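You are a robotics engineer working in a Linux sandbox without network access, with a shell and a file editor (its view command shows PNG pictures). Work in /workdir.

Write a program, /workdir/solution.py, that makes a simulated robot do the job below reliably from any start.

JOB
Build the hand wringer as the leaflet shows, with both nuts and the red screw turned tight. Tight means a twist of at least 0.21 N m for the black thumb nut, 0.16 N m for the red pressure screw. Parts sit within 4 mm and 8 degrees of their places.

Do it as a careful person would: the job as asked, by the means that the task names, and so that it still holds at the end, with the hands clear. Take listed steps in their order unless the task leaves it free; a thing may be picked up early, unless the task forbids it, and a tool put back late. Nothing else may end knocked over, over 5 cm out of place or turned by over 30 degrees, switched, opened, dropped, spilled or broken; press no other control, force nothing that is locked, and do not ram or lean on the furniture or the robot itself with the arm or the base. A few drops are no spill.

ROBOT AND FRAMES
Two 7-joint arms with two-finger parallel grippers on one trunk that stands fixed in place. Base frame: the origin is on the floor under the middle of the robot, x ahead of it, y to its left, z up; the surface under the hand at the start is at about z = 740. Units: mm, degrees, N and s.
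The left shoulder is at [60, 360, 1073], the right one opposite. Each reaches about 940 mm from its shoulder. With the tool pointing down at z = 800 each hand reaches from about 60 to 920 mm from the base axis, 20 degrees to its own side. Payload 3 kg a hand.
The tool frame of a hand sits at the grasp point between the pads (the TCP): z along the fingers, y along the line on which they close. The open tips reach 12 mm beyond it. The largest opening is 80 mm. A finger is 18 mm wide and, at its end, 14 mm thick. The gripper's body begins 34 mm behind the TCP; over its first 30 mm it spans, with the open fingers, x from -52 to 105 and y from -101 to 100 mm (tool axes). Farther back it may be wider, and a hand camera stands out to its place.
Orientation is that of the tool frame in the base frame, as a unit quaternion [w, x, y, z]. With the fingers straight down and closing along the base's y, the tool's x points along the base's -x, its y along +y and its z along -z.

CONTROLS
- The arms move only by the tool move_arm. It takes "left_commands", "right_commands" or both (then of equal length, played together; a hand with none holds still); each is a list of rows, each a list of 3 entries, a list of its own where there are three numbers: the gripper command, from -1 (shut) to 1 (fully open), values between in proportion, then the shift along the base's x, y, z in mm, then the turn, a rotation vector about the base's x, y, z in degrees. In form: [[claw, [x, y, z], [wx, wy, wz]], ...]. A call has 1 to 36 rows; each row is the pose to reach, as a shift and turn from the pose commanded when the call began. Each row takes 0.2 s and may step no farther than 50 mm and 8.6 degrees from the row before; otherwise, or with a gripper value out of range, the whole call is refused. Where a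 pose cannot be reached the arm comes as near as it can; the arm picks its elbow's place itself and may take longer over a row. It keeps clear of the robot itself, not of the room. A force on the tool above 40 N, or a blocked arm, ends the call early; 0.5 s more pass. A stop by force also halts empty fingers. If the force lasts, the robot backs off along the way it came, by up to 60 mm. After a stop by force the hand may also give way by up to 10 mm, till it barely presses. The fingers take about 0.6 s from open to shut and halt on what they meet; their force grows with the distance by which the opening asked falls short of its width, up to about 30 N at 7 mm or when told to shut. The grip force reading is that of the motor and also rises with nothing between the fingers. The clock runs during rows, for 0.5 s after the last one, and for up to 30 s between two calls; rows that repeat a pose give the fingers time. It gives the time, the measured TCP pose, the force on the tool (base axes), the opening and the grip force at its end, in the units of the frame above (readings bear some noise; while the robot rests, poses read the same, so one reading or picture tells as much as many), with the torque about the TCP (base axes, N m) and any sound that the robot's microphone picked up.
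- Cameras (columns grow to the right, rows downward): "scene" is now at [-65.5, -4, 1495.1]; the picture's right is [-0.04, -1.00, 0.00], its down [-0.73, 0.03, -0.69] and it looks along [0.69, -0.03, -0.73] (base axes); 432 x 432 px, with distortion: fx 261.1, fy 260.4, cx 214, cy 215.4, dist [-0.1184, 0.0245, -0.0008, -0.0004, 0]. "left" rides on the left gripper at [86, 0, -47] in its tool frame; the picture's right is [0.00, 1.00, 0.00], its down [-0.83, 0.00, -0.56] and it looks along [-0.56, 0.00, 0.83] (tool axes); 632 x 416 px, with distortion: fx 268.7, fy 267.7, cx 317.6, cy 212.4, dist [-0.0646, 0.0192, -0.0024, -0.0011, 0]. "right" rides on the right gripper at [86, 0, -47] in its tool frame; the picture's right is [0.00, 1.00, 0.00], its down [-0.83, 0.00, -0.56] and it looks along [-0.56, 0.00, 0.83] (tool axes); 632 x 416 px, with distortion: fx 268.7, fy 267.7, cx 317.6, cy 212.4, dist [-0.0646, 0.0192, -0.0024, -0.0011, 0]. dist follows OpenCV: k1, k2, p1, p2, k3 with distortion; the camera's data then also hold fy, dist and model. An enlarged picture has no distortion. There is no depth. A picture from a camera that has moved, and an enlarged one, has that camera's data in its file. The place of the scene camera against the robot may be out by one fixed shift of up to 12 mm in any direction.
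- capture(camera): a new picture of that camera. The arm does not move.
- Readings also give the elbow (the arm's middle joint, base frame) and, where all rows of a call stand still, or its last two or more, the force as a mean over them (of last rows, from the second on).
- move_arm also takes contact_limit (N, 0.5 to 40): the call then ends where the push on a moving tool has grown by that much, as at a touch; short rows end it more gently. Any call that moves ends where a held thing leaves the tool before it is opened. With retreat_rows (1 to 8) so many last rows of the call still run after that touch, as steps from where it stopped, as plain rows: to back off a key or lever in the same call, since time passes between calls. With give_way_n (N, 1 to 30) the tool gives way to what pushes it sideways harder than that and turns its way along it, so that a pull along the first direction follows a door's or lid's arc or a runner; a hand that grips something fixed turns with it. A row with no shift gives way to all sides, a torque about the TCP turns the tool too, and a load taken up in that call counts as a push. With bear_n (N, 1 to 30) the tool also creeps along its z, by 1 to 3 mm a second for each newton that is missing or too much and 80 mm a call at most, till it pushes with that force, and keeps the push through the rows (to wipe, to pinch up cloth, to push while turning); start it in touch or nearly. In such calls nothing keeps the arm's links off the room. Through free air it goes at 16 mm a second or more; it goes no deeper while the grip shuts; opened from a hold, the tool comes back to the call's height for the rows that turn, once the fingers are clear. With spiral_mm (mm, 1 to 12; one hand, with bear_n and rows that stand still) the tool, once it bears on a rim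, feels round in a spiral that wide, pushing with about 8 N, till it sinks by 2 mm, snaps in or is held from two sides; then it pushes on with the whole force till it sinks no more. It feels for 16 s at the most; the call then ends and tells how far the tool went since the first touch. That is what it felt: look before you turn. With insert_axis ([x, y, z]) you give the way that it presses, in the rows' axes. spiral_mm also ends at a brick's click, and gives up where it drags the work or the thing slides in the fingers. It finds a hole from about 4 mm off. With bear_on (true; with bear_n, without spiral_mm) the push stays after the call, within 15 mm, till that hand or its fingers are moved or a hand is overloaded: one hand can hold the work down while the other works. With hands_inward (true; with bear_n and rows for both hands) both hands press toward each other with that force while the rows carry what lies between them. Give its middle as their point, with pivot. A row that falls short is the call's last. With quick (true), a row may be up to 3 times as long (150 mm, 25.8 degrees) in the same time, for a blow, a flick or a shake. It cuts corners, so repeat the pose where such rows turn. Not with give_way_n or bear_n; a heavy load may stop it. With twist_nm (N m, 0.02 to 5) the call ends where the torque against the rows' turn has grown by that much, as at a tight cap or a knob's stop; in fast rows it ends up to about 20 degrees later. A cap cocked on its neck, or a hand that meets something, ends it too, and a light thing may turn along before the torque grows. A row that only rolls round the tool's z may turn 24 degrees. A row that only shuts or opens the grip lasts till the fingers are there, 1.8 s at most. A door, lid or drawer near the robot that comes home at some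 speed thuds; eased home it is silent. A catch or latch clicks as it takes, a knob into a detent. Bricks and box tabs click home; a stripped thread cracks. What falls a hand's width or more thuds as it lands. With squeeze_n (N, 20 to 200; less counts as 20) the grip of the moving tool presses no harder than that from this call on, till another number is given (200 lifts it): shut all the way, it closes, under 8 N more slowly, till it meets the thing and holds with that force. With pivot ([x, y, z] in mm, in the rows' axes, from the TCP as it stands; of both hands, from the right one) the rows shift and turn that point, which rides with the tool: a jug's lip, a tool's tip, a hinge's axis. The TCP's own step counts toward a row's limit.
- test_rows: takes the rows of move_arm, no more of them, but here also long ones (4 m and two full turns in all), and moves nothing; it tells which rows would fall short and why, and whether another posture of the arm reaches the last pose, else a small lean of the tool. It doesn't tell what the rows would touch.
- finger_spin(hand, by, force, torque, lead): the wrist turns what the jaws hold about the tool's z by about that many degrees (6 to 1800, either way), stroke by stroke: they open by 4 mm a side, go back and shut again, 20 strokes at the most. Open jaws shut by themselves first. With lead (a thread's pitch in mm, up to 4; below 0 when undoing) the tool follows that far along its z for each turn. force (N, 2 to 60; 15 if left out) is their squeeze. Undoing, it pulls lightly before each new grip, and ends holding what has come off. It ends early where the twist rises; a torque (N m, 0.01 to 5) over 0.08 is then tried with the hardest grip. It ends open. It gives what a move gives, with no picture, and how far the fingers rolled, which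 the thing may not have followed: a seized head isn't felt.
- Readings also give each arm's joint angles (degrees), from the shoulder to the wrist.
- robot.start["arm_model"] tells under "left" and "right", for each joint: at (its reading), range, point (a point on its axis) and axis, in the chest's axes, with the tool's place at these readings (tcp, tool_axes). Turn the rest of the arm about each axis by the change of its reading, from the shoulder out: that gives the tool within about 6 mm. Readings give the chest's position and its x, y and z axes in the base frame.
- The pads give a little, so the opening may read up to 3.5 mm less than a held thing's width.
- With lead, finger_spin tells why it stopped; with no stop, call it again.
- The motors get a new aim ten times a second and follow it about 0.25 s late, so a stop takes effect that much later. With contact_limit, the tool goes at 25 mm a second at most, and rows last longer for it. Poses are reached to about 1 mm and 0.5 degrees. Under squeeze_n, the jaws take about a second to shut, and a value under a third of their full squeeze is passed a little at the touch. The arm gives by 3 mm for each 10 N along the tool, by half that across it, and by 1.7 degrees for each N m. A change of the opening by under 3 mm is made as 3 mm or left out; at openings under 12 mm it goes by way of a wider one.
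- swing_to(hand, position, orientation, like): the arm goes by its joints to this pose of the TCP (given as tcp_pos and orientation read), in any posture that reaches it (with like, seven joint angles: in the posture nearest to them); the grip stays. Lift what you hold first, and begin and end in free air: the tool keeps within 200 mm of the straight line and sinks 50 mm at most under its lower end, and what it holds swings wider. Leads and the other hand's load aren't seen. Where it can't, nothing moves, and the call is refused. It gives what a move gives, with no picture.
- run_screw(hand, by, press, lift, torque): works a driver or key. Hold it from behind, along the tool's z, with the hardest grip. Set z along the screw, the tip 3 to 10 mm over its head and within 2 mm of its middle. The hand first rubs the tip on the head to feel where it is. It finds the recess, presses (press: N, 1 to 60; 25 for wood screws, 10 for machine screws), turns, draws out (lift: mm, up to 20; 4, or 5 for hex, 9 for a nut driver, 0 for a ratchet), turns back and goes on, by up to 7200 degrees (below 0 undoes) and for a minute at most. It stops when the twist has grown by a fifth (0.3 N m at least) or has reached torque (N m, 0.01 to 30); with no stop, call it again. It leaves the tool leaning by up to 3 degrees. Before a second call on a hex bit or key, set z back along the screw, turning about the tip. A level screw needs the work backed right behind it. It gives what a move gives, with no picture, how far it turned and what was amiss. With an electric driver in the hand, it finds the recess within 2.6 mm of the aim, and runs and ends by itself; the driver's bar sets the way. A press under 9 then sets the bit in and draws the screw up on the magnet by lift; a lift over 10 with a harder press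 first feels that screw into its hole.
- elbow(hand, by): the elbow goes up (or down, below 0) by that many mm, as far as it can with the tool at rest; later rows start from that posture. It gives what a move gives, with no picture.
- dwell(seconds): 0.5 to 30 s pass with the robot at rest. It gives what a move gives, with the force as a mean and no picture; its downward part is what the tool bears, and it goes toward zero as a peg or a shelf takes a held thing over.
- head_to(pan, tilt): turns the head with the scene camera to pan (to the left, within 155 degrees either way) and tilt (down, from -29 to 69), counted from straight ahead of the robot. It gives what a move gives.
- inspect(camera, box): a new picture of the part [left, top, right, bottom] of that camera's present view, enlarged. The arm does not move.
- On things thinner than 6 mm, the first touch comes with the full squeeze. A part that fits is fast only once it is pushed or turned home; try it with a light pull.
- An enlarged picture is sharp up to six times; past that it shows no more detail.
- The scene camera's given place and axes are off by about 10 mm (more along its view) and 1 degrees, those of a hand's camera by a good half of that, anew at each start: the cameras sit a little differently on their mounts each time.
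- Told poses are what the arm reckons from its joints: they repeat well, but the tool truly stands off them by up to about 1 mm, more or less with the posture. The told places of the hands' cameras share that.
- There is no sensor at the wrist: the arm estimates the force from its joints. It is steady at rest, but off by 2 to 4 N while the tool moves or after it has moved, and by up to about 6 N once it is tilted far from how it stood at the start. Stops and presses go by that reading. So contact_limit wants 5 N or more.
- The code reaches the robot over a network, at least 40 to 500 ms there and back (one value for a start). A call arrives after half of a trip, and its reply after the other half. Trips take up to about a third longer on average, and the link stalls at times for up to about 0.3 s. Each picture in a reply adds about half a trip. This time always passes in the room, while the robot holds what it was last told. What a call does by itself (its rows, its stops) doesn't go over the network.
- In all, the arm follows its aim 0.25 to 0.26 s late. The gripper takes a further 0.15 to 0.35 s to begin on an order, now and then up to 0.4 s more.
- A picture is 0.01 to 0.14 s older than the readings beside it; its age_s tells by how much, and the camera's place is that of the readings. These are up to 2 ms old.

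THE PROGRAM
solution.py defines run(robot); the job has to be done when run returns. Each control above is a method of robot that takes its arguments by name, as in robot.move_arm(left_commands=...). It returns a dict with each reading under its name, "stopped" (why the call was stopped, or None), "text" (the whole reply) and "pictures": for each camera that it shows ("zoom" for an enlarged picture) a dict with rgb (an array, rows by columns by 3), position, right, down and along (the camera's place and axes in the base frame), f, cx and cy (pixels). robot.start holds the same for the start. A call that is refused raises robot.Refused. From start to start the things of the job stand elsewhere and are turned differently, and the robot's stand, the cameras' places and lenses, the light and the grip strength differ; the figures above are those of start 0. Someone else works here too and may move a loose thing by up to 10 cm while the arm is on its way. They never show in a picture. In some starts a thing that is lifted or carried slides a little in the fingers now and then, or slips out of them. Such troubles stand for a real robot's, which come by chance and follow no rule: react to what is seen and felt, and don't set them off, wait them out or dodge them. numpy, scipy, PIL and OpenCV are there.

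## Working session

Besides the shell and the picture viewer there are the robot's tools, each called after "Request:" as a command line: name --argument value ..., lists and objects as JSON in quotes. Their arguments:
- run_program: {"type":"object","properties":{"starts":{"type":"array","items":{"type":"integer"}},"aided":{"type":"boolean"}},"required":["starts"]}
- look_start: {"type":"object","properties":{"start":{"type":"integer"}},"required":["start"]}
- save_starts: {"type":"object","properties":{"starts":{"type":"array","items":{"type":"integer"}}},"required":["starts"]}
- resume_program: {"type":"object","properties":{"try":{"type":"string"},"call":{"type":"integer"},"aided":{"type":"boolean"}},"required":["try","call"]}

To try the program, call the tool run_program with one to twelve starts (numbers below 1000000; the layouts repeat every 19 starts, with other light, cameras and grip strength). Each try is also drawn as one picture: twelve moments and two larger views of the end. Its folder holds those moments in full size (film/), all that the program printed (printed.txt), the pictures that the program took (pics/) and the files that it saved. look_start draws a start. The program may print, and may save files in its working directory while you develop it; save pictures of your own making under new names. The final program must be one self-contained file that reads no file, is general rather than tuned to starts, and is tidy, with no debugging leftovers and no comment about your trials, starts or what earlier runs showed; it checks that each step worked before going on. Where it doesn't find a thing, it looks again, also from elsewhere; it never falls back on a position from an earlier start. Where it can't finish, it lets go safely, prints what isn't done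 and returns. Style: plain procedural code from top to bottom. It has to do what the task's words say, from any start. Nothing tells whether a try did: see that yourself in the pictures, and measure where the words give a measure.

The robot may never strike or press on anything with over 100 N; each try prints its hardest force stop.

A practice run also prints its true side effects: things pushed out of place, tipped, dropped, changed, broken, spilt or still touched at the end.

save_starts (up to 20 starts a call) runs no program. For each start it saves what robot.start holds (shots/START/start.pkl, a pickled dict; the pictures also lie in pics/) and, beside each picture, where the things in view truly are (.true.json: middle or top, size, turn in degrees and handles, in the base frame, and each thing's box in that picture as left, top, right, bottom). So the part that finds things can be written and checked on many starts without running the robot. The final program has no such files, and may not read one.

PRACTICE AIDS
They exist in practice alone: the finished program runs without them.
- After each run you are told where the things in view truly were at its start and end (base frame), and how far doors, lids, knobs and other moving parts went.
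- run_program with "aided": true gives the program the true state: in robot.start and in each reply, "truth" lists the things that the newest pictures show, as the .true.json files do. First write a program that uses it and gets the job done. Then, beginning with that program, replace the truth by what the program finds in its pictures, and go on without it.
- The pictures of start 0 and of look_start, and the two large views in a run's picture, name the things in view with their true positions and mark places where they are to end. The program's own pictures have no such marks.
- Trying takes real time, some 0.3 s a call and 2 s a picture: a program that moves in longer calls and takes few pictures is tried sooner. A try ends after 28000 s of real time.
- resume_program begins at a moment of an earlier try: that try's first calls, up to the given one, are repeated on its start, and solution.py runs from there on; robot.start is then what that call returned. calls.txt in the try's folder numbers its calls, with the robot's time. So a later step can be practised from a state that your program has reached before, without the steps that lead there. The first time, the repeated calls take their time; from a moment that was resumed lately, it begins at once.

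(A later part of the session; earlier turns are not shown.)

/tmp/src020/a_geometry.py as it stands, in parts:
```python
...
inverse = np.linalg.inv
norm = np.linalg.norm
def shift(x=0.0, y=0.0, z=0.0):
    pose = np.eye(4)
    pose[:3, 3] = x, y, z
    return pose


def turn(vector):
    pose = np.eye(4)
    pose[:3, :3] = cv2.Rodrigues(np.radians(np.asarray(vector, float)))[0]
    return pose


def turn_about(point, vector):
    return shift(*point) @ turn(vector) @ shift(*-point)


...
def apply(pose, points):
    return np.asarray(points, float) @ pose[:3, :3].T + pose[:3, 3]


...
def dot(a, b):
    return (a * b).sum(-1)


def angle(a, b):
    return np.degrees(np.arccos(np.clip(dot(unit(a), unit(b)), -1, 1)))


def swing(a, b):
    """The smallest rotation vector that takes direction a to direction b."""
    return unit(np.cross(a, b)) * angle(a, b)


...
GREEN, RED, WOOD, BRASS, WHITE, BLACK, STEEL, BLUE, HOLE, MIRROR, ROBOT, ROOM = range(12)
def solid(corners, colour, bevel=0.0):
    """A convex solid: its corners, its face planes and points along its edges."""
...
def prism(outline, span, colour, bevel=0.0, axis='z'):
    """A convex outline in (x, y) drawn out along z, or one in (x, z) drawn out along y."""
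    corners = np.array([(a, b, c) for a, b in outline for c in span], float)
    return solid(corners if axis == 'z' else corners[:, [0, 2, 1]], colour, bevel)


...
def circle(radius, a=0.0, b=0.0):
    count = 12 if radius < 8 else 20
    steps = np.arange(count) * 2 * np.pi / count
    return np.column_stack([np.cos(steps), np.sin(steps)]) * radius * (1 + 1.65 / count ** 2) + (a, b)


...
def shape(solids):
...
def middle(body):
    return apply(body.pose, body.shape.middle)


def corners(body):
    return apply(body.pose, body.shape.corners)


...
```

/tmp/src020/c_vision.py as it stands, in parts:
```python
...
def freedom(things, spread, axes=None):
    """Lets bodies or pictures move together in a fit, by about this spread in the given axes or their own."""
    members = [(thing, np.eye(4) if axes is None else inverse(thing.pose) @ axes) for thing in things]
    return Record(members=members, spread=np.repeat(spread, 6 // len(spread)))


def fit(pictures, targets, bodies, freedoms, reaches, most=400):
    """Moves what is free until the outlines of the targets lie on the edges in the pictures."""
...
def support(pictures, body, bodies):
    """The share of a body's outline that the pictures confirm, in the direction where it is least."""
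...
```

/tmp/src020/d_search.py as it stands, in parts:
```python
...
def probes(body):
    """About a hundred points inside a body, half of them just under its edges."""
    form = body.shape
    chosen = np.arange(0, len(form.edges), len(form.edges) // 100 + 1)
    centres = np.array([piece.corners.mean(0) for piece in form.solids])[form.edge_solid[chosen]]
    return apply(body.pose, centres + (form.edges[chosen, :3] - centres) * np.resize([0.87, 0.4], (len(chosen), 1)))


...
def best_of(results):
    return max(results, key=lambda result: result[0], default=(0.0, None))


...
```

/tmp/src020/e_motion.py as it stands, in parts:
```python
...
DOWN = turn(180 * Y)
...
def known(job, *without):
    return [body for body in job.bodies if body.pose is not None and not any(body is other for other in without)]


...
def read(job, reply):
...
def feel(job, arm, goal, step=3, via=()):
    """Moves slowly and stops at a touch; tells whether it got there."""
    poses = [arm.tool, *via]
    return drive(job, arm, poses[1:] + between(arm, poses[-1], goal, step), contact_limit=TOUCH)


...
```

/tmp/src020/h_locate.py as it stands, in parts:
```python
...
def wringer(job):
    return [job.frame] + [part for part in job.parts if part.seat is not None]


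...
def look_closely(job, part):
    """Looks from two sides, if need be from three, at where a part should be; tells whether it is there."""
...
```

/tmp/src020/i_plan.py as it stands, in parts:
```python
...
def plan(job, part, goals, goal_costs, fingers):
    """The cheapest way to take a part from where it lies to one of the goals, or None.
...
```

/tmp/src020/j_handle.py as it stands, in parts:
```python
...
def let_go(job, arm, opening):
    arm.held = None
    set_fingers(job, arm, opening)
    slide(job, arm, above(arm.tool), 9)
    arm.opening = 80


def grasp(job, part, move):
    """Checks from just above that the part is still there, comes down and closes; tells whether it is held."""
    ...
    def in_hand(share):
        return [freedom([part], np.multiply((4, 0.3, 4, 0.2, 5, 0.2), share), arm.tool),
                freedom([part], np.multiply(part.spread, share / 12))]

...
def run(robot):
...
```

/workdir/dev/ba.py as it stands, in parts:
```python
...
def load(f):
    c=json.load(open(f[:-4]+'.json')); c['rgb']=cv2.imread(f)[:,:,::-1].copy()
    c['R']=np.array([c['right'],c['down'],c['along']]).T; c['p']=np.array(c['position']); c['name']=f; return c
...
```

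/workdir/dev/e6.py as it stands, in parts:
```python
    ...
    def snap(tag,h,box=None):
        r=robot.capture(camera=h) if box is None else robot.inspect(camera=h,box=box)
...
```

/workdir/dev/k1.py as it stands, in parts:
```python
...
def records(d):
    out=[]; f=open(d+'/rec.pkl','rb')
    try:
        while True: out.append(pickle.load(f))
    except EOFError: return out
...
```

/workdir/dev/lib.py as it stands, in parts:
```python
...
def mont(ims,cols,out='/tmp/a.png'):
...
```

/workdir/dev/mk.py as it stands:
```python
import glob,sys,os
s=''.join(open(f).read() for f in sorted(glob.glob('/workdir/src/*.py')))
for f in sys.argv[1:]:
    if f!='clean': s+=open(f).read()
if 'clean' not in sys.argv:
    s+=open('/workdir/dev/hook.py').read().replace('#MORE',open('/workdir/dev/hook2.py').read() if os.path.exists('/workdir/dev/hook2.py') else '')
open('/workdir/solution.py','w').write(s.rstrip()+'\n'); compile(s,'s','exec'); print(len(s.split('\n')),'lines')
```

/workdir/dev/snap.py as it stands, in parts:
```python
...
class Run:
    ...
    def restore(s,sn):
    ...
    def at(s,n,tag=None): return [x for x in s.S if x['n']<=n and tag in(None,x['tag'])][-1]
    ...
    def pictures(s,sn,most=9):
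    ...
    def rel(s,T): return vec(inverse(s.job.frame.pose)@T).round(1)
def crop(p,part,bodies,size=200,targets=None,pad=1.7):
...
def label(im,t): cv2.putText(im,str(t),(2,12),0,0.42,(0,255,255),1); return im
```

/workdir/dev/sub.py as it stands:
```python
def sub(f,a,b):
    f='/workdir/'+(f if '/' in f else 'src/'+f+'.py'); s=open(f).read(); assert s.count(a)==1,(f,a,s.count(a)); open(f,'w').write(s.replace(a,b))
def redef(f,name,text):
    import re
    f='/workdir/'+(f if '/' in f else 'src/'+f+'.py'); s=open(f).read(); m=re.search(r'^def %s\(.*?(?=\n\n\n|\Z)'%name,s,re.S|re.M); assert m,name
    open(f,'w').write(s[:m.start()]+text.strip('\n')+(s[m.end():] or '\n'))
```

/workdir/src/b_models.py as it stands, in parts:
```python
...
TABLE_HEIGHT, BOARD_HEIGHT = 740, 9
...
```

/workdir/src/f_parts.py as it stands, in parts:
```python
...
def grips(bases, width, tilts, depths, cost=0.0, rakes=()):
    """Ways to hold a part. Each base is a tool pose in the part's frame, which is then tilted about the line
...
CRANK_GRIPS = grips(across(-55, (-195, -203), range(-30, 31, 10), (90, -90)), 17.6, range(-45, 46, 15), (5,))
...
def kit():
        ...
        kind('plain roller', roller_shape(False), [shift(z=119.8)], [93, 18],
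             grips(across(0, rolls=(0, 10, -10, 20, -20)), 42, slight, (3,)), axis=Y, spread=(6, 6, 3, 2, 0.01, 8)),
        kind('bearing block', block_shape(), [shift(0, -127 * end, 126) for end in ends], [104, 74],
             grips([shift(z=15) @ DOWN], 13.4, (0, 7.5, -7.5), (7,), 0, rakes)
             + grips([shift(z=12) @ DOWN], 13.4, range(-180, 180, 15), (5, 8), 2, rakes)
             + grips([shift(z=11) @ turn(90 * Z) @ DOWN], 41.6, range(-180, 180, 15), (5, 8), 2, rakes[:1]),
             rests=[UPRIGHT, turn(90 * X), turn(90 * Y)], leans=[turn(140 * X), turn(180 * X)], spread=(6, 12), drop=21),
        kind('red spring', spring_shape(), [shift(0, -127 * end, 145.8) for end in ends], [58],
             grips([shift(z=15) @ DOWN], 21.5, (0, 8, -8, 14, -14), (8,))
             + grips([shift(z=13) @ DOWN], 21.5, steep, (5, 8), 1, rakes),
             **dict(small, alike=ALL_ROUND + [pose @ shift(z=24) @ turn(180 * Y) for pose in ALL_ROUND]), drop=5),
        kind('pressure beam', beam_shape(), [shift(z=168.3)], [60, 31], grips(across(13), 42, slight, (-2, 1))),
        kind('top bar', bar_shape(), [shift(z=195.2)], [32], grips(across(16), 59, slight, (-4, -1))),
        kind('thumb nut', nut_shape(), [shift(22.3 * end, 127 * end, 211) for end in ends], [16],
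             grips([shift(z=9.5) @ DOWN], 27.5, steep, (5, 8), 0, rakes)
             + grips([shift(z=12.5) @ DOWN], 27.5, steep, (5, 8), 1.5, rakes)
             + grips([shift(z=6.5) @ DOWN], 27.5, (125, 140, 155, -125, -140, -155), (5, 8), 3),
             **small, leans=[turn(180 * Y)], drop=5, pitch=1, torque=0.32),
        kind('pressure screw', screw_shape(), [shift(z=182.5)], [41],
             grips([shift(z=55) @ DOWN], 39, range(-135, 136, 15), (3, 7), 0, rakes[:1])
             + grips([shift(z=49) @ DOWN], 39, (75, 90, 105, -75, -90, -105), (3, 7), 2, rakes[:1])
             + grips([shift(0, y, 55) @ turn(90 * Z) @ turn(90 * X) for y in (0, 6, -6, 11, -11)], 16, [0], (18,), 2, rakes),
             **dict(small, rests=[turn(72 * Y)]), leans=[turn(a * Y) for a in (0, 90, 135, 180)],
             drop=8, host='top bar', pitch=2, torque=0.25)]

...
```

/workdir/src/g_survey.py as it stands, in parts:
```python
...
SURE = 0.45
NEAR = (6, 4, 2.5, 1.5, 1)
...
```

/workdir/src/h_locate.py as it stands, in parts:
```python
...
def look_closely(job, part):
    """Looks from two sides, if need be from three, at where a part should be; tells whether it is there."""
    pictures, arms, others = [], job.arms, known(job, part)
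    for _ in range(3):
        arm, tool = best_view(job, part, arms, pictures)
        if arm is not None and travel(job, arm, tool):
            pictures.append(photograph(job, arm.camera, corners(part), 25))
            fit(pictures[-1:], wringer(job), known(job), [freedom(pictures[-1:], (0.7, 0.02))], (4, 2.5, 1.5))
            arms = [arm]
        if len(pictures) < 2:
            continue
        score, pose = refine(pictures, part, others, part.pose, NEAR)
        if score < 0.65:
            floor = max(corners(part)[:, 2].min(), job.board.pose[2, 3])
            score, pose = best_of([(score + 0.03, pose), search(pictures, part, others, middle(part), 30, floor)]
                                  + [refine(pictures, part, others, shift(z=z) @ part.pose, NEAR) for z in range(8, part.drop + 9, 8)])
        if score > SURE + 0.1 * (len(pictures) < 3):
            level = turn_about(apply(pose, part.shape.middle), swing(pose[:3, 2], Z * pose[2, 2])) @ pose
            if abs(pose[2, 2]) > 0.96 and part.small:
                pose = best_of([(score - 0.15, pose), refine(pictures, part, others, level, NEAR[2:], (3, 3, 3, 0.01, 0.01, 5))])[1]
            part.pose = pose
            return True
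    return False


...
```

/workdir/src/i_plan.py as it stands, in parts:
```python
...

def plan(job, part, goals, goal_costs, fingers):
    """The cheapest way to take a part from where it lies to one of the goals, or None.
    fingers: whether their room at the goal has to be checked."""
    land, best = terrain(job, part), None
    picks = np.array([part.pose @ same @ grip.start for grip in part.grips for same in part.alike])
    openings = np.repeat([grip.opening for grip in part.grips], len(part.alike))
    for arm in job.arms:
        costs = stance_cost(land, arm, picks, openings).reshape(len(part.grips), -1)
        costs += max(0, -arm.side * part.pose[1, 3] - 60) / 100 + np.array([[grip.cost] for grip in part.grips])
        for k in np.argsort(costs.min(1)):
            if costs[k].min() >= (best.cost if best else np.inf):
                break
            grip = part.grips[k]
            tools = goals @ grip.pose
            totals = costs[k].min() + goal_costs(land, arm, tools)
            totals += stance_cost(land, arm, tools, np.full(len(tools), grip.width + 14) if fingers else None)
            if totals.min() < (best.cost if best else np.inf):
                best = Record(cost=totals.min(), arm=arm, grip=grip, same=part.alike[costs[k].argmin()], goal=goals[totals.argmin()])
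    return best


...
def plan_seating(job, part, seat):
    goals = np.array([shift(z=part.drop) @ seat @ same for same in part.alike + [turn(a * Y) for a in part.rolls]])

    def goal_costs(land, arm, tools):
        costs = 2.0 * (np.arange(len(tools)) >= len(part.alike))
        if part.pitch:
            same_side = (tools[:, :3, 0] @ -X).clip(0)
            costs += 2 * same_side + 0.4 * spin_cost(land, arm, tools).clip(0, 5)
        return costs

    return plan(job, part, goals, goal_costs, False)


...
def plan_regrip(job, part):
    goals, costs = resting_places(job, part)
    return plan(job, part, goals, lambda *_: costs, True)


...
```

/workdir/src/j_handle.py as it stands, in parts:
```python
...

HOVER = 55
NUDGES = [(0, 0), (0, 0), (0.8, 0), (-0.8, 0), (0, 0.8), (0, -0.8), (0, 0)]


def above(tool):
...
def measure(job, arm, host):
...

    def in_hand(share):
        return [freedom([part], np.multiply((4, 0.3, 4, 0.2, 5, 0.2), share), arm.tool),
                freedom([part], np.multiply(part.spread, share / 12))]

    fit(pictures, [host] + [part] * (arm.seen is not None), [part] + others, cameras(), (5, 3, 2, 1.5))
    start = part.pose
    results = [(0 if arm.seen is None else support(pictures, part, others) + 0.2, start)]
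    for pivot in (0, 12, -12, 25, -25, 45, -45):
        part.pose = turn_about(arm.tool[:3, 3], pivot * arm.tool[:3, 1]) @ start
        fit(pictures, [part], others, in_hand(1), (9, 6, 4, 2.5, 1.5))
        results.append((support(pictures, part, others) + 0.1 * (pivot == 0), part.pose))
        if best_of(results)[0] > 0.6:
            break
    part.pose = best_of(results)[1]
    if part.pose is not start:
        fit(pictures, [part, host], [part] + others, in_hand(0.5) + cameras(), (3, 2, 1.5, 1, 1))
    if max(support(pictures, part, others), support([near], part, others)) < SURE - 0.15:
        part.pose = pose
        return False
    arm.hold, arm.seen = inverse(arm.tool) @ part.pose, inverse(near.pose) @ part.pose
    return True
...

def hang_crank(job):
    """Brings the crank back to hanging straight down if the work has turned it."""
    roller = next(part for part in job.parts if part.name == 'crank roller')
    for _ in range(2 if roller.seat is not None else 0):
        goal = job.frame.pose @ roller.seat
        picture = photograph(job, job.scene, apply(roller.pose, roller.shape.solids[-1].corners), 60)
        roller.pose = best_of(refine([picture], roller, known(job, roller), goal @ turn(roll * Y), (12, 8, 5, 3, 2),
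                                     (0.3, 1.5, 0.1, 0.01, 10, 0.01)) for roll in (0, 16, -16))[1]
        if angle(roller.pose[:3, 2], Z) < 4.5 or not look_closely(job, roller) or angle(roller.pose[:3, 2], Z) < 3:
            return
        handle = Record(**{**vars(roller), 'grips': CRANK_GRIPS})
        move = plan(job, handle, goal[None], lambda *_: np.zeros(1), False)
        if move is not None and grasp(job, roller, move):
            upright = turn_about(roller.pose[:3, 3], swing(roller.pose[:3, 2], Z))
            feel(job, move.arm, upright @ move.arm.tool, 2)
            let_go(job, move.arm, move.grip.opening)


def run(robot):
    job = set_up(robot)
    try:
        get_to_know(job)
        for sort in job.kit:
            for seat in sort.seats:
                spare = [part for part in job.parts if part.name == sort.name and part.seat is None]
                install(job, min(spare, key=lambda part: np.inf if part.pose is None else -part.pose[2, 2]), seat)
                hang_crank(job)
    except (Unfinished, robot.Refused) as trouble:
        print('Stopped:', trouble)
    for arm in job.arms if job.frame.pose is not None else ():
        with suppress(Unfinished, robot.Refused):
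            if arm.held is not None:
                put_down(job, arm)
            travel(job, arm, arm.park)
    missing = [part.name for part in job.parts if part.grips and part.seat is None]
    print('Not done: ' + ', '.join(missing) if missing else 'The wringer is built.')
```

```bash
cd /workdir; export OMP_NUM_THREADS=1; cat > /tmp/ed.py <<'EOF'
exec(open('/workdir/dev/sub.py').read())
redef('d_search','overlap','''
def gaps(points, body):
    """About how far each point lies outside each solid of a body."""
    planes = body.shape.planes @ inverse(body.pose)
    return np.maximum.reduceat(points @ planes[:, :3].T + planes[:, 3], body.shape.starts, axis=1)


def overlap(body, others):
    """The share of a body that would lie inside other bodies."""
    points = probes(body)
    inside = np.zeros(len(points), bool)
    for other in others:
        outside, holes = gaps(points, other), (other.shape.colours == HOLE) & (other.shape is not body.shape)
        inside |= (outside < 0).any(1) & ~(outside[:, holes] < 2).any(1)
    return inside.mean()


def floats(body, others):
    """Whether a body would touch nothing."""
    points = corners(body)
    return min(points[:, 2].min() - TABLE_HEIGHT, *(gaps(points, other).min() for other in others)) > 3
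''')
redef('d_search','refine','''
def refine(pictures, part, others, pose, reaches, level=False):
    """Fits a part from a first guess, if level then without tilting it; gives a score and the pose."""
    trial = Record(shape=part.shape, pose=pose)
    free = freedom([trial], (3, 3, 3, 0.01, 0.01, 8), shift(*middle(trial))) if level else freedom([trial], part.spread)
    fit(pictures, [trial], others, [free], reaches, 300)
    return support(pictures, trial, others) - overlap(trial, others) - 0.15 * (part.small and floats(trial, others)), trial.pose


def settled(part, pose):
    """The pose tilted to the nearest way up in which the part can lie."""
    ups = [(rest @ same)[2, :3] for rest in part.rests + part.leans for same in part.alike]
    up = pose[:3, :3] @ max(ups, key=pose[2, :3].dot)
    return turn_about(apply(pose, part.shape.middle), swing(up, Z)) @ pose
''')
sub('h_locate','''        if score < 0.65:
''','''        if score < 0.65 + 0.1 * part.small:
''')
sub('h_locate','''        if score > SURE + 0.1 * (len(pictures) < 3):
            level = turn_about(apply(pose, part.shape.middle), swing(pose[:3, 2], Z * pose[2, 2])) @ pose
            if abs(pose[2, 2]) > 0.96 and part.small:
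                pose = best_of([(score - 0.15, pose), refine(pictures, part, others, level, NEAR[2:], (3, 3, 3, 0.01, 0.01, 5))])[1]
''','''        if part.small:
            level_score, level_pose = refine(pictures, part, others, settled(part, pose), NEAR[1:], level=True)
            if level_score > score - 0.12:
                score, pose = max(score, level_score), level_pose
        if score > SURE + 0.1 * (len(pictures) < 3):
''')
sub('i_plan','''def plan(job, part, goals, goal_costs, fingers):
    """The cheapest way to take a part from where it lies to one of the goals, or None.
    fingers: whether their room at the goal has to be checked."""''','''def plan(job, part, goals, goal_costs, play=None):
    """The cheapest way to take a part from where it lies to one of the goals, or None.
    With a play, the fingers need room to open by that much at the goal."""''')
sub('i_plan',"np.full(len(tools), grip.width + 14) if fingers else None)","None if play is None else np.full(len(tools), grip.width + play))")
sub('i_plan',"goal_costs, False)","goal_costs, 0 if part.small else None)")
sub('i_plan',"lambda *_: costs, True)","lambda *_: costs, 14)")
sub('f_parts',"(0, 8, -8, 14, -14)","(10, -10, 0, 14, -14)")
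sub('f_parts',"grips([shift(z=6.5) @ DOWN], 27.5, (125, 140, 155, -125, -140, -155), (5, 8), 3)","grips([shift(z=z) @ DOWN for z in (5, 2.5)], 27.5, (135, 145, 155, -135, -145, -155), (5, 8), 3, rakes)")
sub('j_handle','''    for pivot in (0, 12, -12, 25, -25, 45, -45):
        part.pose = turn_about(arm.tool[:3, 3], pivot * arm.tool[:3, 1]) @ start
        fit(pictures, [part], others, in_hand(1), (9, 6, 4, 2.5, 1.5))
        results.append((support(pictures, part, others) + 0.1 * (pivot == 0), part.pose))
        if best_of(results)[0] > 0.6:
''','''    for slip in SLIPS:
        part.pose = arm.tool @ slip @ inverse(arm.tool) @ start
        fit(pictures, [part], others, in_hand(1), (9, 6, 4, 2.5, 1.5))
        results.append((support(pictures, part, others) + 0.1 * (slip is SLIPS[0]), part.pose))
        if best_of(results)[0] > 0.75:
''')
sub('j_handle','''HOVER = 55
''','''HOVER = 55
SLIPS = ([turn(a * Y) for a in (0, 12, -12, 25, -25, 45, -45)]
         + [shift(x, 0, z) for x, z in ((0, 8), (9, 0), (-9, 0), (18, 0), (-18, 0))])
''')
redef('j_handle','hang_crank','''
def hang_crank(job):
    """Turns the crank roller, by its body or by its handle, until the crank hangs straight down."""
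    roller = next(part for part in job.parts if part.name == 'crank roller')
    for _ in range(4):
        if not look_closely(job, roller) or angle(roller.pose[:3, 2], Z) < 3:
            return
        wanted = roller.pose[:3, 1] * dot(roller.pose[:3, 1], swing(roller.pose[:3, 2], Z))
        goals = np.array([turn_about(roller.pose[:3, 3], share * wanted) @ roller.pose for share in (1, 0.5)])
        move = plan(job, Record(**{**vars(roller), 'grips': roller.grips + CRANK_GRIPS}), goals, lambda *_: np.array([0, 5]), 0)
        if move is None:
            return
        change = move.goal @ inverse(roller.pose)
        if grasp(job, roller, move):
            feel(job, move.arm, change @ move.arm.tool, 1)
            let_go(job, move.arm, move.grip.opening)
''')
sub('j_handle','''                hang_crank(job)
''','''            if sort.name in ('crank roller', 'top bar'):
                hang_crank(job)
''')
sub('j_handle',"else -part.pose[2, 2]), seat)","else -abs(part.pose[2, 2])), seat)")
EOF
python3 /tmp/ed.py; python3 dev/mk.py; cat dev/hook.py; cat dev/t6.py
```

```text
1548 lines

# ---- development hooks (not part of the final program)
import pickle as _pk, time as _time, traceback as _tb, io as _io
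np.set_printoptions(precision=2,suppress=True,linewidth=200)
_J={}
def log(*a):
    with open(_J.get('logfile','log.txt'),'a') as f: print('%6.1f #%d'%(_J.get('t',0),_J.get('n',0)),*a,file=f)
def vec(T): return None if T is None else np.r_[T[:3,3],turn_vector(T)].round(2)
class _Rec:
    def __init__(s,r):
        s.r=r; s.start=r.start; s.Refused=r.Refused; s.f=None
        if not _J.get('replay'): s.f=_J['rec']=_io.BytesIO(); s.dump('start',{},r.start)
    def dump(s,n,k,r):
        if s.f is None: return
        r=dict(r); r['pictures']={c:dict(p,rgb=cv2.imencode('.png',p['rgb'],[cv2.IMWRITE_PNG_COMPRESSION,1])[1] if n=='start' else None) for c,p in r.get('pictures',{}).items()}
        _pk.dump((n,k,r),s.f); s.f.flush()
    def __getattr__(s,n):
        def f(**k):
            r=getattr(s.r,n)(**k); s.dump(n,k,r); _J['n']=_J.get('n',0)+1; _J['t']=r.get('time_s',_J.get('t',0))
            if 'truth' in r: _J['truth']=r['truth']
            if n in('elbow','swing_to'): log('   ',n,k['hand'],r[k['hand']+'_joint angles'],r['stopped'] or '')
            if n in('move_arm','finger_spin'):
                h=k.get('hand') or ('left' if 'left_commands' in k else 'right')
                if r['stopped'] or n=='finger_spin' or norm(r[h+'_contact_force'])>9: log('   ',n,h,r[h+'_tcp_pos'],'F',r[h+'_contact_force'],'o',r[h+'_opening'],r.get('fingers rolled',''),(r['stopped'] or '')[:150])
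            return r
        return f
def _wrap(name,after):
    if name not in globals(): return
    g=globals()[name]
    def f(*a,**k):
        t=_time.process_time(); r=g(*a,**k); _J['dt']=round(_time.process_time()-t,1); after(r,*a,**k); return r
    globals()[name]=f
def rel(T): return None if T is None else vec(inverse(_J['job'].frame.pose)@T).round(1)
_wrap('set_up',lambda r,*a:_J.update(job=r))
_wrap('find_frame',lambda r,job:log('frame',vec(job.frame.pose),job.scene.gain,_J['dt']))
_wrap('calibrate',lambda r,job,v:log('calibrated',vec(job.frame.pose),*[(vec(a.camera.mount),a.camera.gain) for a in job.arms],_J['dt']))
_wrap('calibrate_scene',lambda r,job:log('scene',vec(job.scene.mount),_J['dt']))
_wrap('travel',lambda r,job,arm,goal,*a,**k:r or log('TRAVEL FAILED',arm.name,vec(goal),vec(arm.tool)))
#MORE
_run=run
def run(robot):
    try: _run(_Rec(robot))
    except EOFError: raise
    except Exception: log(_tb.format_exc()); print(_tb.format_exc()[-600:])
    log('end cpu',_time.process_time())
    _save()
    if 'rec' in _J:
        with open('rec.pkl','wb') as f: f.write(_J['rec'].getvalue())
exec(open('/workdir/dev/sets.py').read())
S=pickle.load(open('/tmp/t3.pkl','rb')); ims=[]
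def rect(p,F,xr,yr,z,s=2):
    U,V=np.meshgrid(np.arange(xr[0],xr[1],1/s),np.arange(yr[0],yr[1],1/s)); im=sample(p.rgb,project(p,apply(F,np.dstack([U,V,U*0+z])))); im=(255*(im/255)**.7).astype(np.uint8)
    for a in range(xr[0],xr[1],20):
        cv2.putText(im,str(a),(int((a-xr[0])*s)-14,10),0,0.35,(255,0,255),1)
        for b in range(yr[0],yr[1],20): cv2.circle(im,(int((a-xr[0])*s),int((b-yr[0])*s)),1,(255,255,0),-1)
    for b in range(yr[0],yr[1],20): cv2.putText(im,str(b),(0,int((b-yr[0])*s)+4),0,0.35,(255,0,255),1)
    return im
for a,yr in (('0:069',(160,460)),('1:007',(-500,-200)),('0:027',(-100,200))):
    k,n=a.split(':'); run,P,B=S[int(k)]
    fs=[f for f in sorted(glob.glob(f'/workdir/runs/{run}/pics/*.png')) if '000_' not in f]
    p=P[[i for i,f in enumerate(fs) if '/'+n+'_' in f.split('pics')[1]][0]]
    ims.append(rect(p,B[0].pose,(-240,40),yr,6))
mont(ims,3)
```

```bash
cd /workdir; f=$(ls shots/0/pics/*scene*.true.json); python3 -c "
import json;d=json.load(open('$f'))
d=d if isinstance(d,list) else d.get('things',d)
for t in d:
    if 'nut' in str(t) or 'screw' in str(t): print(t)"; python3 - <<'EOF'
import sys; sys.argv=['x']
exec(open('/workdir/dev/snap.py').read())
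for s in (1,4,6,8,14,15):
    R=records('/workdir/runs/020_start%d'%s)
    print(s,np.percentile([r[2].get(h+'_grip_force',0) for r in R for h in ('left','right') if r[2].get(h+'_grip_force',0)>5],[10,50,90,100]))
R=records('/workdir/runs/020_start8')
print([ (r[2]['right_moment'][2],r[2]['strokes'],r[2]['right_joint angles'][6]) for r in R if r[0]=='finger_spin'])
print([r[2]['text'][:150] for r in R if r[0]=='finger_spin'][2:5])
EOF
```

```text
{'name': 'black thumb nut', 'centre': [602.0, -244.0, 756.0], 'size': [28.0, 28.0, 15.0], 'yaw': 22.0, 'tilt': 0, 'foot_top_z': [749.0, 764.0], 'box': [260, 209, 267, 215]}
{'name': 'black thumb nut', 'centre': [600.0, -340.0, 756.0], 'size': [28.0, 28.0, 15.0], 'yaw': -90.0, 'tilt': 0, 'foot_top_z': [749.0, 764.0], 'box': [284, 208, 292, 215]}
{'name': 'red pressure screw', 'centre': [595.0, -430.0, 784.0], 'size': [40.0, 40.0, 63.0], 'yaw': -90.0, 'tilt': 0, 'foot_top_z': [753.0, 816.0], 'box': [309, 199, 320, 208]}
{'name': 'screw holder', 'centre': [595.0, -430.0, 769.0], 'size': [50.0, 50.0, 40.0], 'yaw': -90.0, 'tilt': 0, 'foot_top_z': [749.0, 789.0], 'box': [302, 202, 321, 219]}
1 [26.6 27.  27.3 27.7]
4 [24.6  25.05 25.5  25.8 ]
6 [20.5 21.  21.4 21.9]
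8 [26.51 27.   27.3  27.9 ]
14 [26.6 27.  27.4 27.9]
15 [22.6 23.  23.4 23.7]
[(0.2, 5, 95.4), (0.18, 5, 95.5), (0.12, 5, 95.9), (-0.04, 6, 106.9), (0.04, 6, 97.2), (-0.11, 5, 96.8), (-0.02, 6, 3.9), (-0.01, 6, 2.9)]
['time_s: 1682.4\nleft_tcp_pos: [400.1, 480.1, 1099.7]\nleft_orientation: [-0.001, 0.501, 0.866, 0.001]\nleft_contact_force: [0.7, -0.3, -1.4]\nleft_mean fo', 'time_s: 1750.9\nleft_tcp_pos: [400.0, 480.1, 1099.8]\nleft_orientation: [-0.001, 0.501, 0.866, 0.001]\nleft_contact_force: [0.7, -0.9, 0.6]\nleft_mean for', 'time_s: 1816.2\nleft_tcp_pos: [400.1, 480.1, 1099.7]\nleft_orientation: [-0.001, 0.501, 0.866, 0.001]\nleft_contact_force: [1.5, 0.6, -0.1]\nleft_mean for']
```

```bash
cd /workdir; export OMP_NUM_THREADS=1; cat > dev/n8.py <<'EOF'
# replay look_closely on recorded pictures:  n8.py names run...
exec(open('/workdir/dev/snap.py').read())
_r=refine; SC=[]
def refine(*a,**k): x=_r(*a,**k); SC.append(x); return x
for name in sys.argv[2:]:
  r=Run(name); cnt={}
  for sn in r.S:
    if sn['tag']!='look': continue
    job,part,arm=r.restore(sn)
    if not any(k in part.name for k in sys.argv[1].split(',')): continue
    cnt[id(part)]=cnt.get(id(part),0)+1
    if cnt[id(part)]>5: continue
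    for p in job.parts:
        if p.seat is not None:
            p.seat=min(p.seats,key=lambda s:norm(s-p.seat))
    P=[p for p in r.pictures(sn,5) if p.cam!='scene'][:3]; n0=len(P)
    best_view=lambda *a:(arm if P else None,None); travel=lambda *a:True; photograph=lambda *a:P.pop(0)
    old=part.pose; SC.clear(); ok=look_closely(job,part)
    sc=[x[0] for x in SC if x[1] is part.pose]
    print(name[9:],sn['n'],part.name[-6:],ok,n0-len(P),apply(inverse(job.frame.pose),middle(part)).round(1),'t%.0f'%angle(part.pose[:3,2],Z),'%.2f'%(sc[0] if sc else -1),'%.2f'%max(x[0] for x in SC),flush=True)
EOF
(python3 dev/n8.py nut,screw,block 020_start{1,3,4,5,6,7} > /tmp/l1.txt 2>&1 &) ; timeout 570 python3 dev/n8.py nut,screw,block 020_start{15,8,9,14,16,18} > /tmp/l2.txt 2>&1; cat /tmp/l1.txt /tmp/l2.txt | wc -l;  cat /tmp/l1.txt /tmp/l2.txt | sed 's/  */ /g; s/\[ /[/' | grep -v -E "True 2 .* t0 0\.[6-9]"
```

```text
118
1 450 block True 2 [-0.2 -127.3 141.8] t0 0.52 0.55
1 474 block True 2 [135.4 444.8 10.5] t24 0.87 0.87
1 901 mb nut True 2 [22.9 127.7 222.6] t180 0.59 0.59
1 917 mb nut True 2 [22.7 127.7 222.7] t180 0.58 0.60
1 930 mb nut True 2 [22.7 127.7 222.8] t180 0.60 0.61
3 836 mb nut True 3 [56.7 -235.2 14.9] t90 0.55 0.55
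3 956 mb nut True 2 [-136.5 -303.7 8. ] t180 0.70 0.70
4 376 block True 2 [-0.4 -126.8 141.5] t0 0.57 0.57
4 867 mb nut True 2 [22.4 127.6 218.9] t0 0.55 0.55
4 955 mb nut True 2 [-22.6 -127.2 222.7] t180 0.59 0.60
4 969 mb nut True 2 [-22.6 -127.2 222.7] t180 0.55 0.57
4 983 mb nut True 2 [-22.6 -127.2 222.7] t180 0.59 0.59
5 420 block True 2 [-0.1 -127. 141.5] t0 0.55 0.57
5 899 mb nut True 2 [23.1 127.9 222.8] t180 0.56 0.56
5 915 mb nut True 2 [23. 127.6 222.8] t180 0.60 0.60
5 928 mb nut True 2 [22.7 127.6 223. ] t180 0.56 0.59
6 829 mb nut True 2 [22.8 128. 218.4] t0 0.53 0.54
6 883 mb nut True 2 [-22.2 -127.4 218.6] t0 0.53 0.54
6 900 mb nut False 2 [-22.3 -127.8 224.4] t180 -1.00 0.54
6 946 mb nut True 2 [-22.4 -127.2 222.6] t180 0.62 0.64
6 994 mb nut True 2 [-22.4 -127.2 222.6] t180 0.62 0.64
7 324 block True 2 [-0. -127.4 141.7] t3 0.62 0.65
7 380 block True 2 [-0.1 128.1 140.8] t2 0.81 0.81
7 795 mb nut True 2 [22.8 127.9 223.2] t180 0.66 0.68
15 1347 mb nut True 2 [22.9 127.8 218.5] t0 0.53 0.56
15 1461 mb nut True 2 [-22.5 -127.4 218. ] t0 0.58 0.60
15 1497 screw True 2 [62.7 -468.6 20.4] t90 0.59 0.59
15 1521 screw True 3 [-106.3 -300. 13.8] t72 0.51 0.56
15 1572 screw False 3 [-1.5 0.6 222.2] t0 -1.00 0.36
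8 370 block True 2 [-0.2 -127.3 140.6] t0 0.57 0.60
8 844 mb nut True 2 [23.3 127.6 223.2] t180 0.62 0.62
8 860 mb nut True 2 [23.4 127.6 223.2] t180 0.57 0.58
8 874 mb nut True 2 [23.4 127.6 223.1] t180 0.58 0.60
8 888 mb nut True 2 [23.4 127.7 223.2] t180 0.57 0.59
9 365 block True 2 [85.1 339.7 16.4] t0 0.58 0.65
9 397 block True 2 [-0.3 -127. 141.5] t0 0.58 0.59
9 455 block True 2 [-0.1 127.3 140.4] t2 0.74 0.75
9 1216 mb nut True 2 [22.5 127.6 219.8] t0 0.55 0.58
9 1232 mb nut True 2 [22.8 127.6 223.7] t180 0.63 0.65
9 1255 mb nut True 2 [22.7 127.8 223.9] t180 0.59 0.60
9 1268 mb nut True 2 [22.8 127.6 223.7] t180 0.61 0.64
14 363 block True 3 [0. -127.6 141.1] t0 0.56 0.62
14 389 block True 2 [135.9 442.3 10.7] t27 0.89 0.89
14 425 block True 2 [0.1 127.8 140.6] t2 0.76 0.76
14 900 mb nut True 2 [22.6 127.5 219.4] t0 0.56 0.57
14 917 mb nut True 2 [22.7 127.5 223.5] t180 0.54 0.57
14 931 mb nut True 2 [22.7 127.4 223.4] t180 0.55 0.57
16 328 block False 3 [85.8 339.3 15.6] t0 -1.00 0.15
16 387 block True 2 [0.4 -127.8 141.7] t0 0.55 0.55
16 844 mb nut True 2 [23. 127.8 222.7] t180 0.60 0.60
16 870 mb nut True 2 [22.9 127.9 222.8] t180 0.55 0.55
16 882 mb nut True 2 [22.8 127.7 223.1] t180 0.56 0.60
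18 321 block True 2 [85.9 339.9 16.4] t0 0.57 0.62
18 350 block True 2 [-0.4 -126.8 141.9] t0 0.54 0.60
18 389 block True 2 [0. 127.1 140.8] t4 0.73 0.73
18 721 mb nut True 2 [23.1 127.7 219.3] t0 0.50 0.54
18 734 mb nut True 2 [23.3 127.5 223. ] t180 0.59 0.61
18 755 mb nut True 2 [23.1 127.7 223.3] t180 0.53 0.56
```

```bash
cd /workdir; export OMP_NUM_THREADS=1; cat > /tmp/ed.py <<'EOF'
exec(open('/workdir/dev/sub.py').read())
sub('d_search','''def overlap(body, others):
    """The share of a body that would lie inside other bodies."""''','''def overlap(body, others, depth=0.0):
    """The share of a body that would lie this deep inside other bodies."""''')
sub('d_search',"(outside < 0).any(1)","(outside < -depth).any(1)")
sub('d_search',"- overlap(trial, others) - 0.15","- overlap(trial, others, 1.5) - 0.15")
sub('dev/n8.py',"p.seat=min(p.seats,key=lambda s:norm(s-p.seat))","p.seat=min(p.seats,key=lambda s:norm(s-p.seat)); p.pose=shift(z=(job.frame.pose@p.seat)[2,3]-p.pose[2,3])@p.pose if p.pose[2,2]>0 else p.pose")
EOF
python3 /tmp/ed.py; python3 dev/mk.py; dev/F 020_start15 | awk '$1>3051' | grep -v crank | cut -c1-135; cat > dev/n9.py <<'EOF'
exec(open('/workdir/dev/snap.py').read())
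r=Run('020_start15'); ims=[]
for n in (1497,1521,1572):
    sn=r.at(n,'look'); job,part,arm=r.restore(sn); P=[p for p in r.pictures(sn,4) if p.cam!='scene'][:3 if n>1500 else 2]
    for p in P: fit([p], wringer(job), known(job), [freedom([p], (0.7, 0.02))], (4, 2.5, 1.5))
    res=[refine(P,part,known(job,part),part.pose@turn(a*Z),NEAR) for a in (0,15,30,45)]; print(n,[round(x[0],2) for x in res])
    sc,part.pose=best_of(res); print(r.rel(part.pose),support(P,part,known(job,part)))
    for p in P: ims.append(label(crop(p,part,known(job),260,[part],1.3),p.n))
mont(ims,4)
EOF
python3 dev/n9.py
```

```text
1548 lines
3051.8 #1467 look thumb nut True [-22.6 -127.4 210.4 0. 0.1 -4.6] 0.68 5.3
3051.8 #1467 DONE thumb nut [2.5 0.1]
3082.7 #1479 grasp True 17.6 [-0.4 -2.5 78.3 -0.2 -5.2 0.3] 0.49
3117.0 #1493 grasp True 17.6 [-1.1 -1.6 77.8 -0.2 -4.5 0.6] 0.64
3141.3 #1505 look pressure screw True [93.6 -475.6 21.1 -121.2 13. 119.6] 0.27 2.6
3141.3 #1505 plan pressure screw None 0.9
3141.3 #1505 plan pressure screw right 19.4 w 16 30 pick [37.3 -474.3 38.3 -0.3 -0.8 77.3] put [-92. -309.1 38.7 6.2 -23.5 -148.4] 2.3
3161.6 #1511 grasp True 16.4 [93.3 -474. 21.1 -122. 11.7 120.4] 0.59
3175.2 #1517 measure True [-123.8 -271.3 50.2 38.2 66. -52.5] in [-17.7 9. 56.3 69.8 -69.8 -67.5] 0.52 1.0
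3184.8 #1520 put down
3210.4 #1532 look pressure screw True [-124.3 -276.5 3.6 21.6 72.3 -62.2] 0.24 4.7
3210.4 #1532 plan pressure screw right 4.7 w 39 53 pick [-91.9 -319.6 23.6 26.3 33.9 -43.5] put [0.2 0.6 247.7 -39.2 -10.1 -145.5] 2.5
3230.4 #1538 grasp True 38.6 [-125. -277.2 3.6 37.9 61.9 -36.2] 0.52
3248.3 #1545 measure True [-3.1 0.4 250.5 -2.8 -0.5 -149.8] in [-0.9 1.5 59.5 0. -28.3 -0.2] 0.74 0.3
3251.9 #1548 measure True [-2.4 0.2 222. 0.1 1. -149.4] in [-1.9 1. 59.6 0.1 -28.2 -0.2] 0.75 0.3
3254.3 #1551 measure True [-0.6 -0.2 222. -0.2 0.3 -149.4] in [-1.8 1. 59.7 0. -28.2 -0.3] 0.73 0.3
3256.6 #1554 measure True [-1.7 0.8 221.9 -0.1 0.3 -149.4] in [-1.6 1. 59.5 0. -28.2 -0.3] 0.74 0.3
3262.5 #1556 move_arm right [516.9, 0.1, 998.7] F [-0.2, -0.1, 1.0] o 38.6 r12 touch
3262.5 #1558 measure True [-0.5 0.4 190.8 -0.4 0.4 -149.3] in [-1.1 1.1 59.6 0.1 -28. -0.3] 0.51 0.3
3262.5 #1558 insert True 38.6
3292.2 #1572 survey frame
3312.8 #1579 look pressure screw False [-1.7 0.7 190.7 -0.4 0.3 -149.2] 0.22 7.2
3355.3 #1598 stock 31.5 [('pressure ', None), ('screw hol', [80.0, -429.0, 1.0])]
3406.7 #1608 survey frame
3426.3 #1617 survey frame
3488.8 #1637 stock 30.2 [('pressure ', None), ('screw hol', [80.0, -429.0, 1.0])]
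3540.2 #1647 survey frame
3561.2 #1657 survey frame
3590.2 #1661 end cpu 587.389570398
1497 [np.float64(0.58), np.float64(0.58), np.float64(0.57), np.float64(0.56)]
[  93.6 -475.6   21.1 -121.2   13.1  119.6] 0.5848423020111979
1521 [np.float64(0.55), np.float64(0.52), np.float64(0.53), np.float64(0.54)]
[-124.3 -276.5    3.6   21.6   72.3  -62.2] 0.550161742421826
1572 [np.float64(0.32), np.float64(0.36), np.float64(0.35), np.float64(0.36)]
[  -1.5   -1.3  189.4    0.6    0.5 -119.4] 0.5106515029203313
```

View /tmp/a.png

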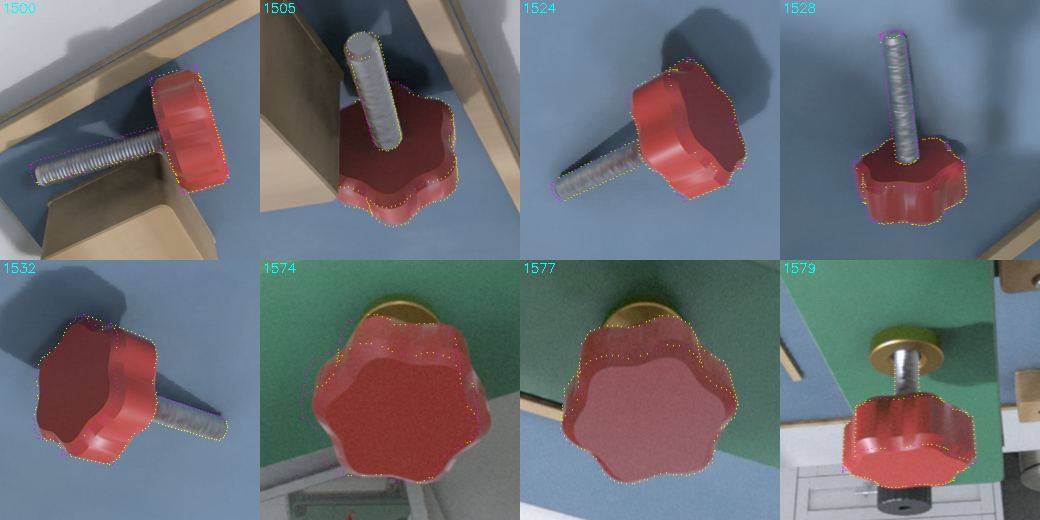

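```bash
cd /workdir; export OMP_NUM_THREADS=1; cat > /tmp/ed.py <<'EOF'
exec(open('/workdir/dev/sub.py').read())
sub('d_search','''    points = corners(body)
    return min(points''','''    points = apply(body.pose, body.shape.edges[::3, :3])
    return min(points''')
EOF
python3 /tmp/ed.py; python3 dev/mk.py; cat > dev/n10.py <<'EOF'
exec(open('/workdir/dev/snap.py').read())
cases=[]
r=Run('020_start15'); r2=Run('019_start2')
L=[(r,n) for n in (1497,1521,1572)]+[(r2,x['n']) for x in r2.S if x['tag']=='look' and r2.job.bodies[x['part']].name=='pressure screw']
for r,n in L:
    sn=r.at(n,'look'); job,part,arm=r.restore(sn); P=[p for p in r.pictures(sn,4) if p.cam!='scene'][:3]
    for p in P:
        o=p.pose; fit([p], wringer(job), known(job), [freedom([p], (0.7, 0.02))], (4, 2.5, 1.5))
    O=[Record(shape=b.shape,pose=b.pose) for b in known(job,part)]
    res=[refine(P,part,O,part.pose@turn(a*Z),NEAR) for a in (0,20,40)]; T=Record(shape=part.shape,pose=best_of(res)[1])
    o=[p.pose for p in P]
    fit(P,[T],O,[freedom([T],(3,5))]+[freedom([p],(0.5,0.02)) for p in P],(3,2,1.5,1))
    print(n,[round(float(x[0]),2) for x in res],round(support(P,T,O),2),[(p.pose-q)[:3,3].round(1) for p,q in zip(P,o)])
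    cases.append((P,T.pose,O))
def screw(d,rl,rc,c,h,rs):
    ends = [(d * np.cos(a), d * np.sin(a)) for a in np.radians([0, 60, 120])]
    def slab(r,a,b): return solid([(x,y,55+z) for rr,zz in ((r,8-h),(r-c,8)) for z in (zz,-zz) for s in (1,-1) for x,y in circle(rr,a*s,b*s)],RED)
    return shape([slab(rl,a,b) for a,b in ends]+[slab(rc,0,0),prism(circle(rs),(0,47),STEEL,1)])
def ev(v):
    part.shape=screw(*v); return [refine(P,part,o,pose,(2,1.5,1)) for P,pose,o in cases]
v=[13,7,16.8,2,2,3.8]; cur=sum(x[0] for x in ev(v))
for it in range(2):
  for k,st in enumerate((.3,.3,.5,.6,.6,.2)):
    c=[list(v) for _ in range(3)]; c[1][k]+=st; c[2][k]-=st
    sc=[cur]+[sum(x[0] for x in ev(u)) for u in c[1:]]; v=c[int(np.argmax(sc))]; cur=max(sc)
  print(np.round(v,1),np.round(sc,2))
ims=[]
for (sc,pose),(P,_,o) in zip(ev(v),cases):
    part.pose=pose; print(round(sc,2),angle(pose[:3,2],Z).round(1),end='; ')
    for p in P[:2]: ims.append(label(crop(p,part,o+[part],200,[part],1.3),p.n))
mont(ims,5)
EOF
python3 dev/n10.py
```

```text
1548 lines
1497 [0.58, 0.57, 0.56] 0.57 [array([-0.7, -0.7,  0.1]), array([ 0.7,  0.7, -0.1])]
1521 [0.55, 0.53, 0.55] 0.64 [array([0.8, 0.7, 0.1]), array([-0.9,  0.5, -0.2]), array([ 0.1, -1.2,  0.1])]
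1572 [0.47, 0.51, 0.5] 0.84 [array([-0.6, -1.4,  0.2]), array([0.5, 1.2, 0.4]), array([ 0.1,  0.2, -0.7])]
986 [0.72, 0.76, 0.74] 0.88 [array([-1.1, -0.1,  0.2]), array([ 1.1,  0.1, -0.2])]
1011 [0.7, 0.75, 0.78] 0.78 [array([-0.1,  0.4,  0.1]), array([ 0.1, -0.4, -0.1])]
1025 [0.72, 0.73, 0.75] 0.78 [array([-0. ,  0.7, -0. ]), array([ 0. , -0.7, -0. ])]
[13.   7.  17.3  2.6  2.6  3.6] [4.87 4.85 4.89]
[13.   7.  17.8  2.   2.6  3.4] [5.01 4.89 5.04]
0.75 90.0; 0.78 72.0; 0.89 1.0; 0.99 1.5; 0.82 0.5; 0.81 0.3; 
```

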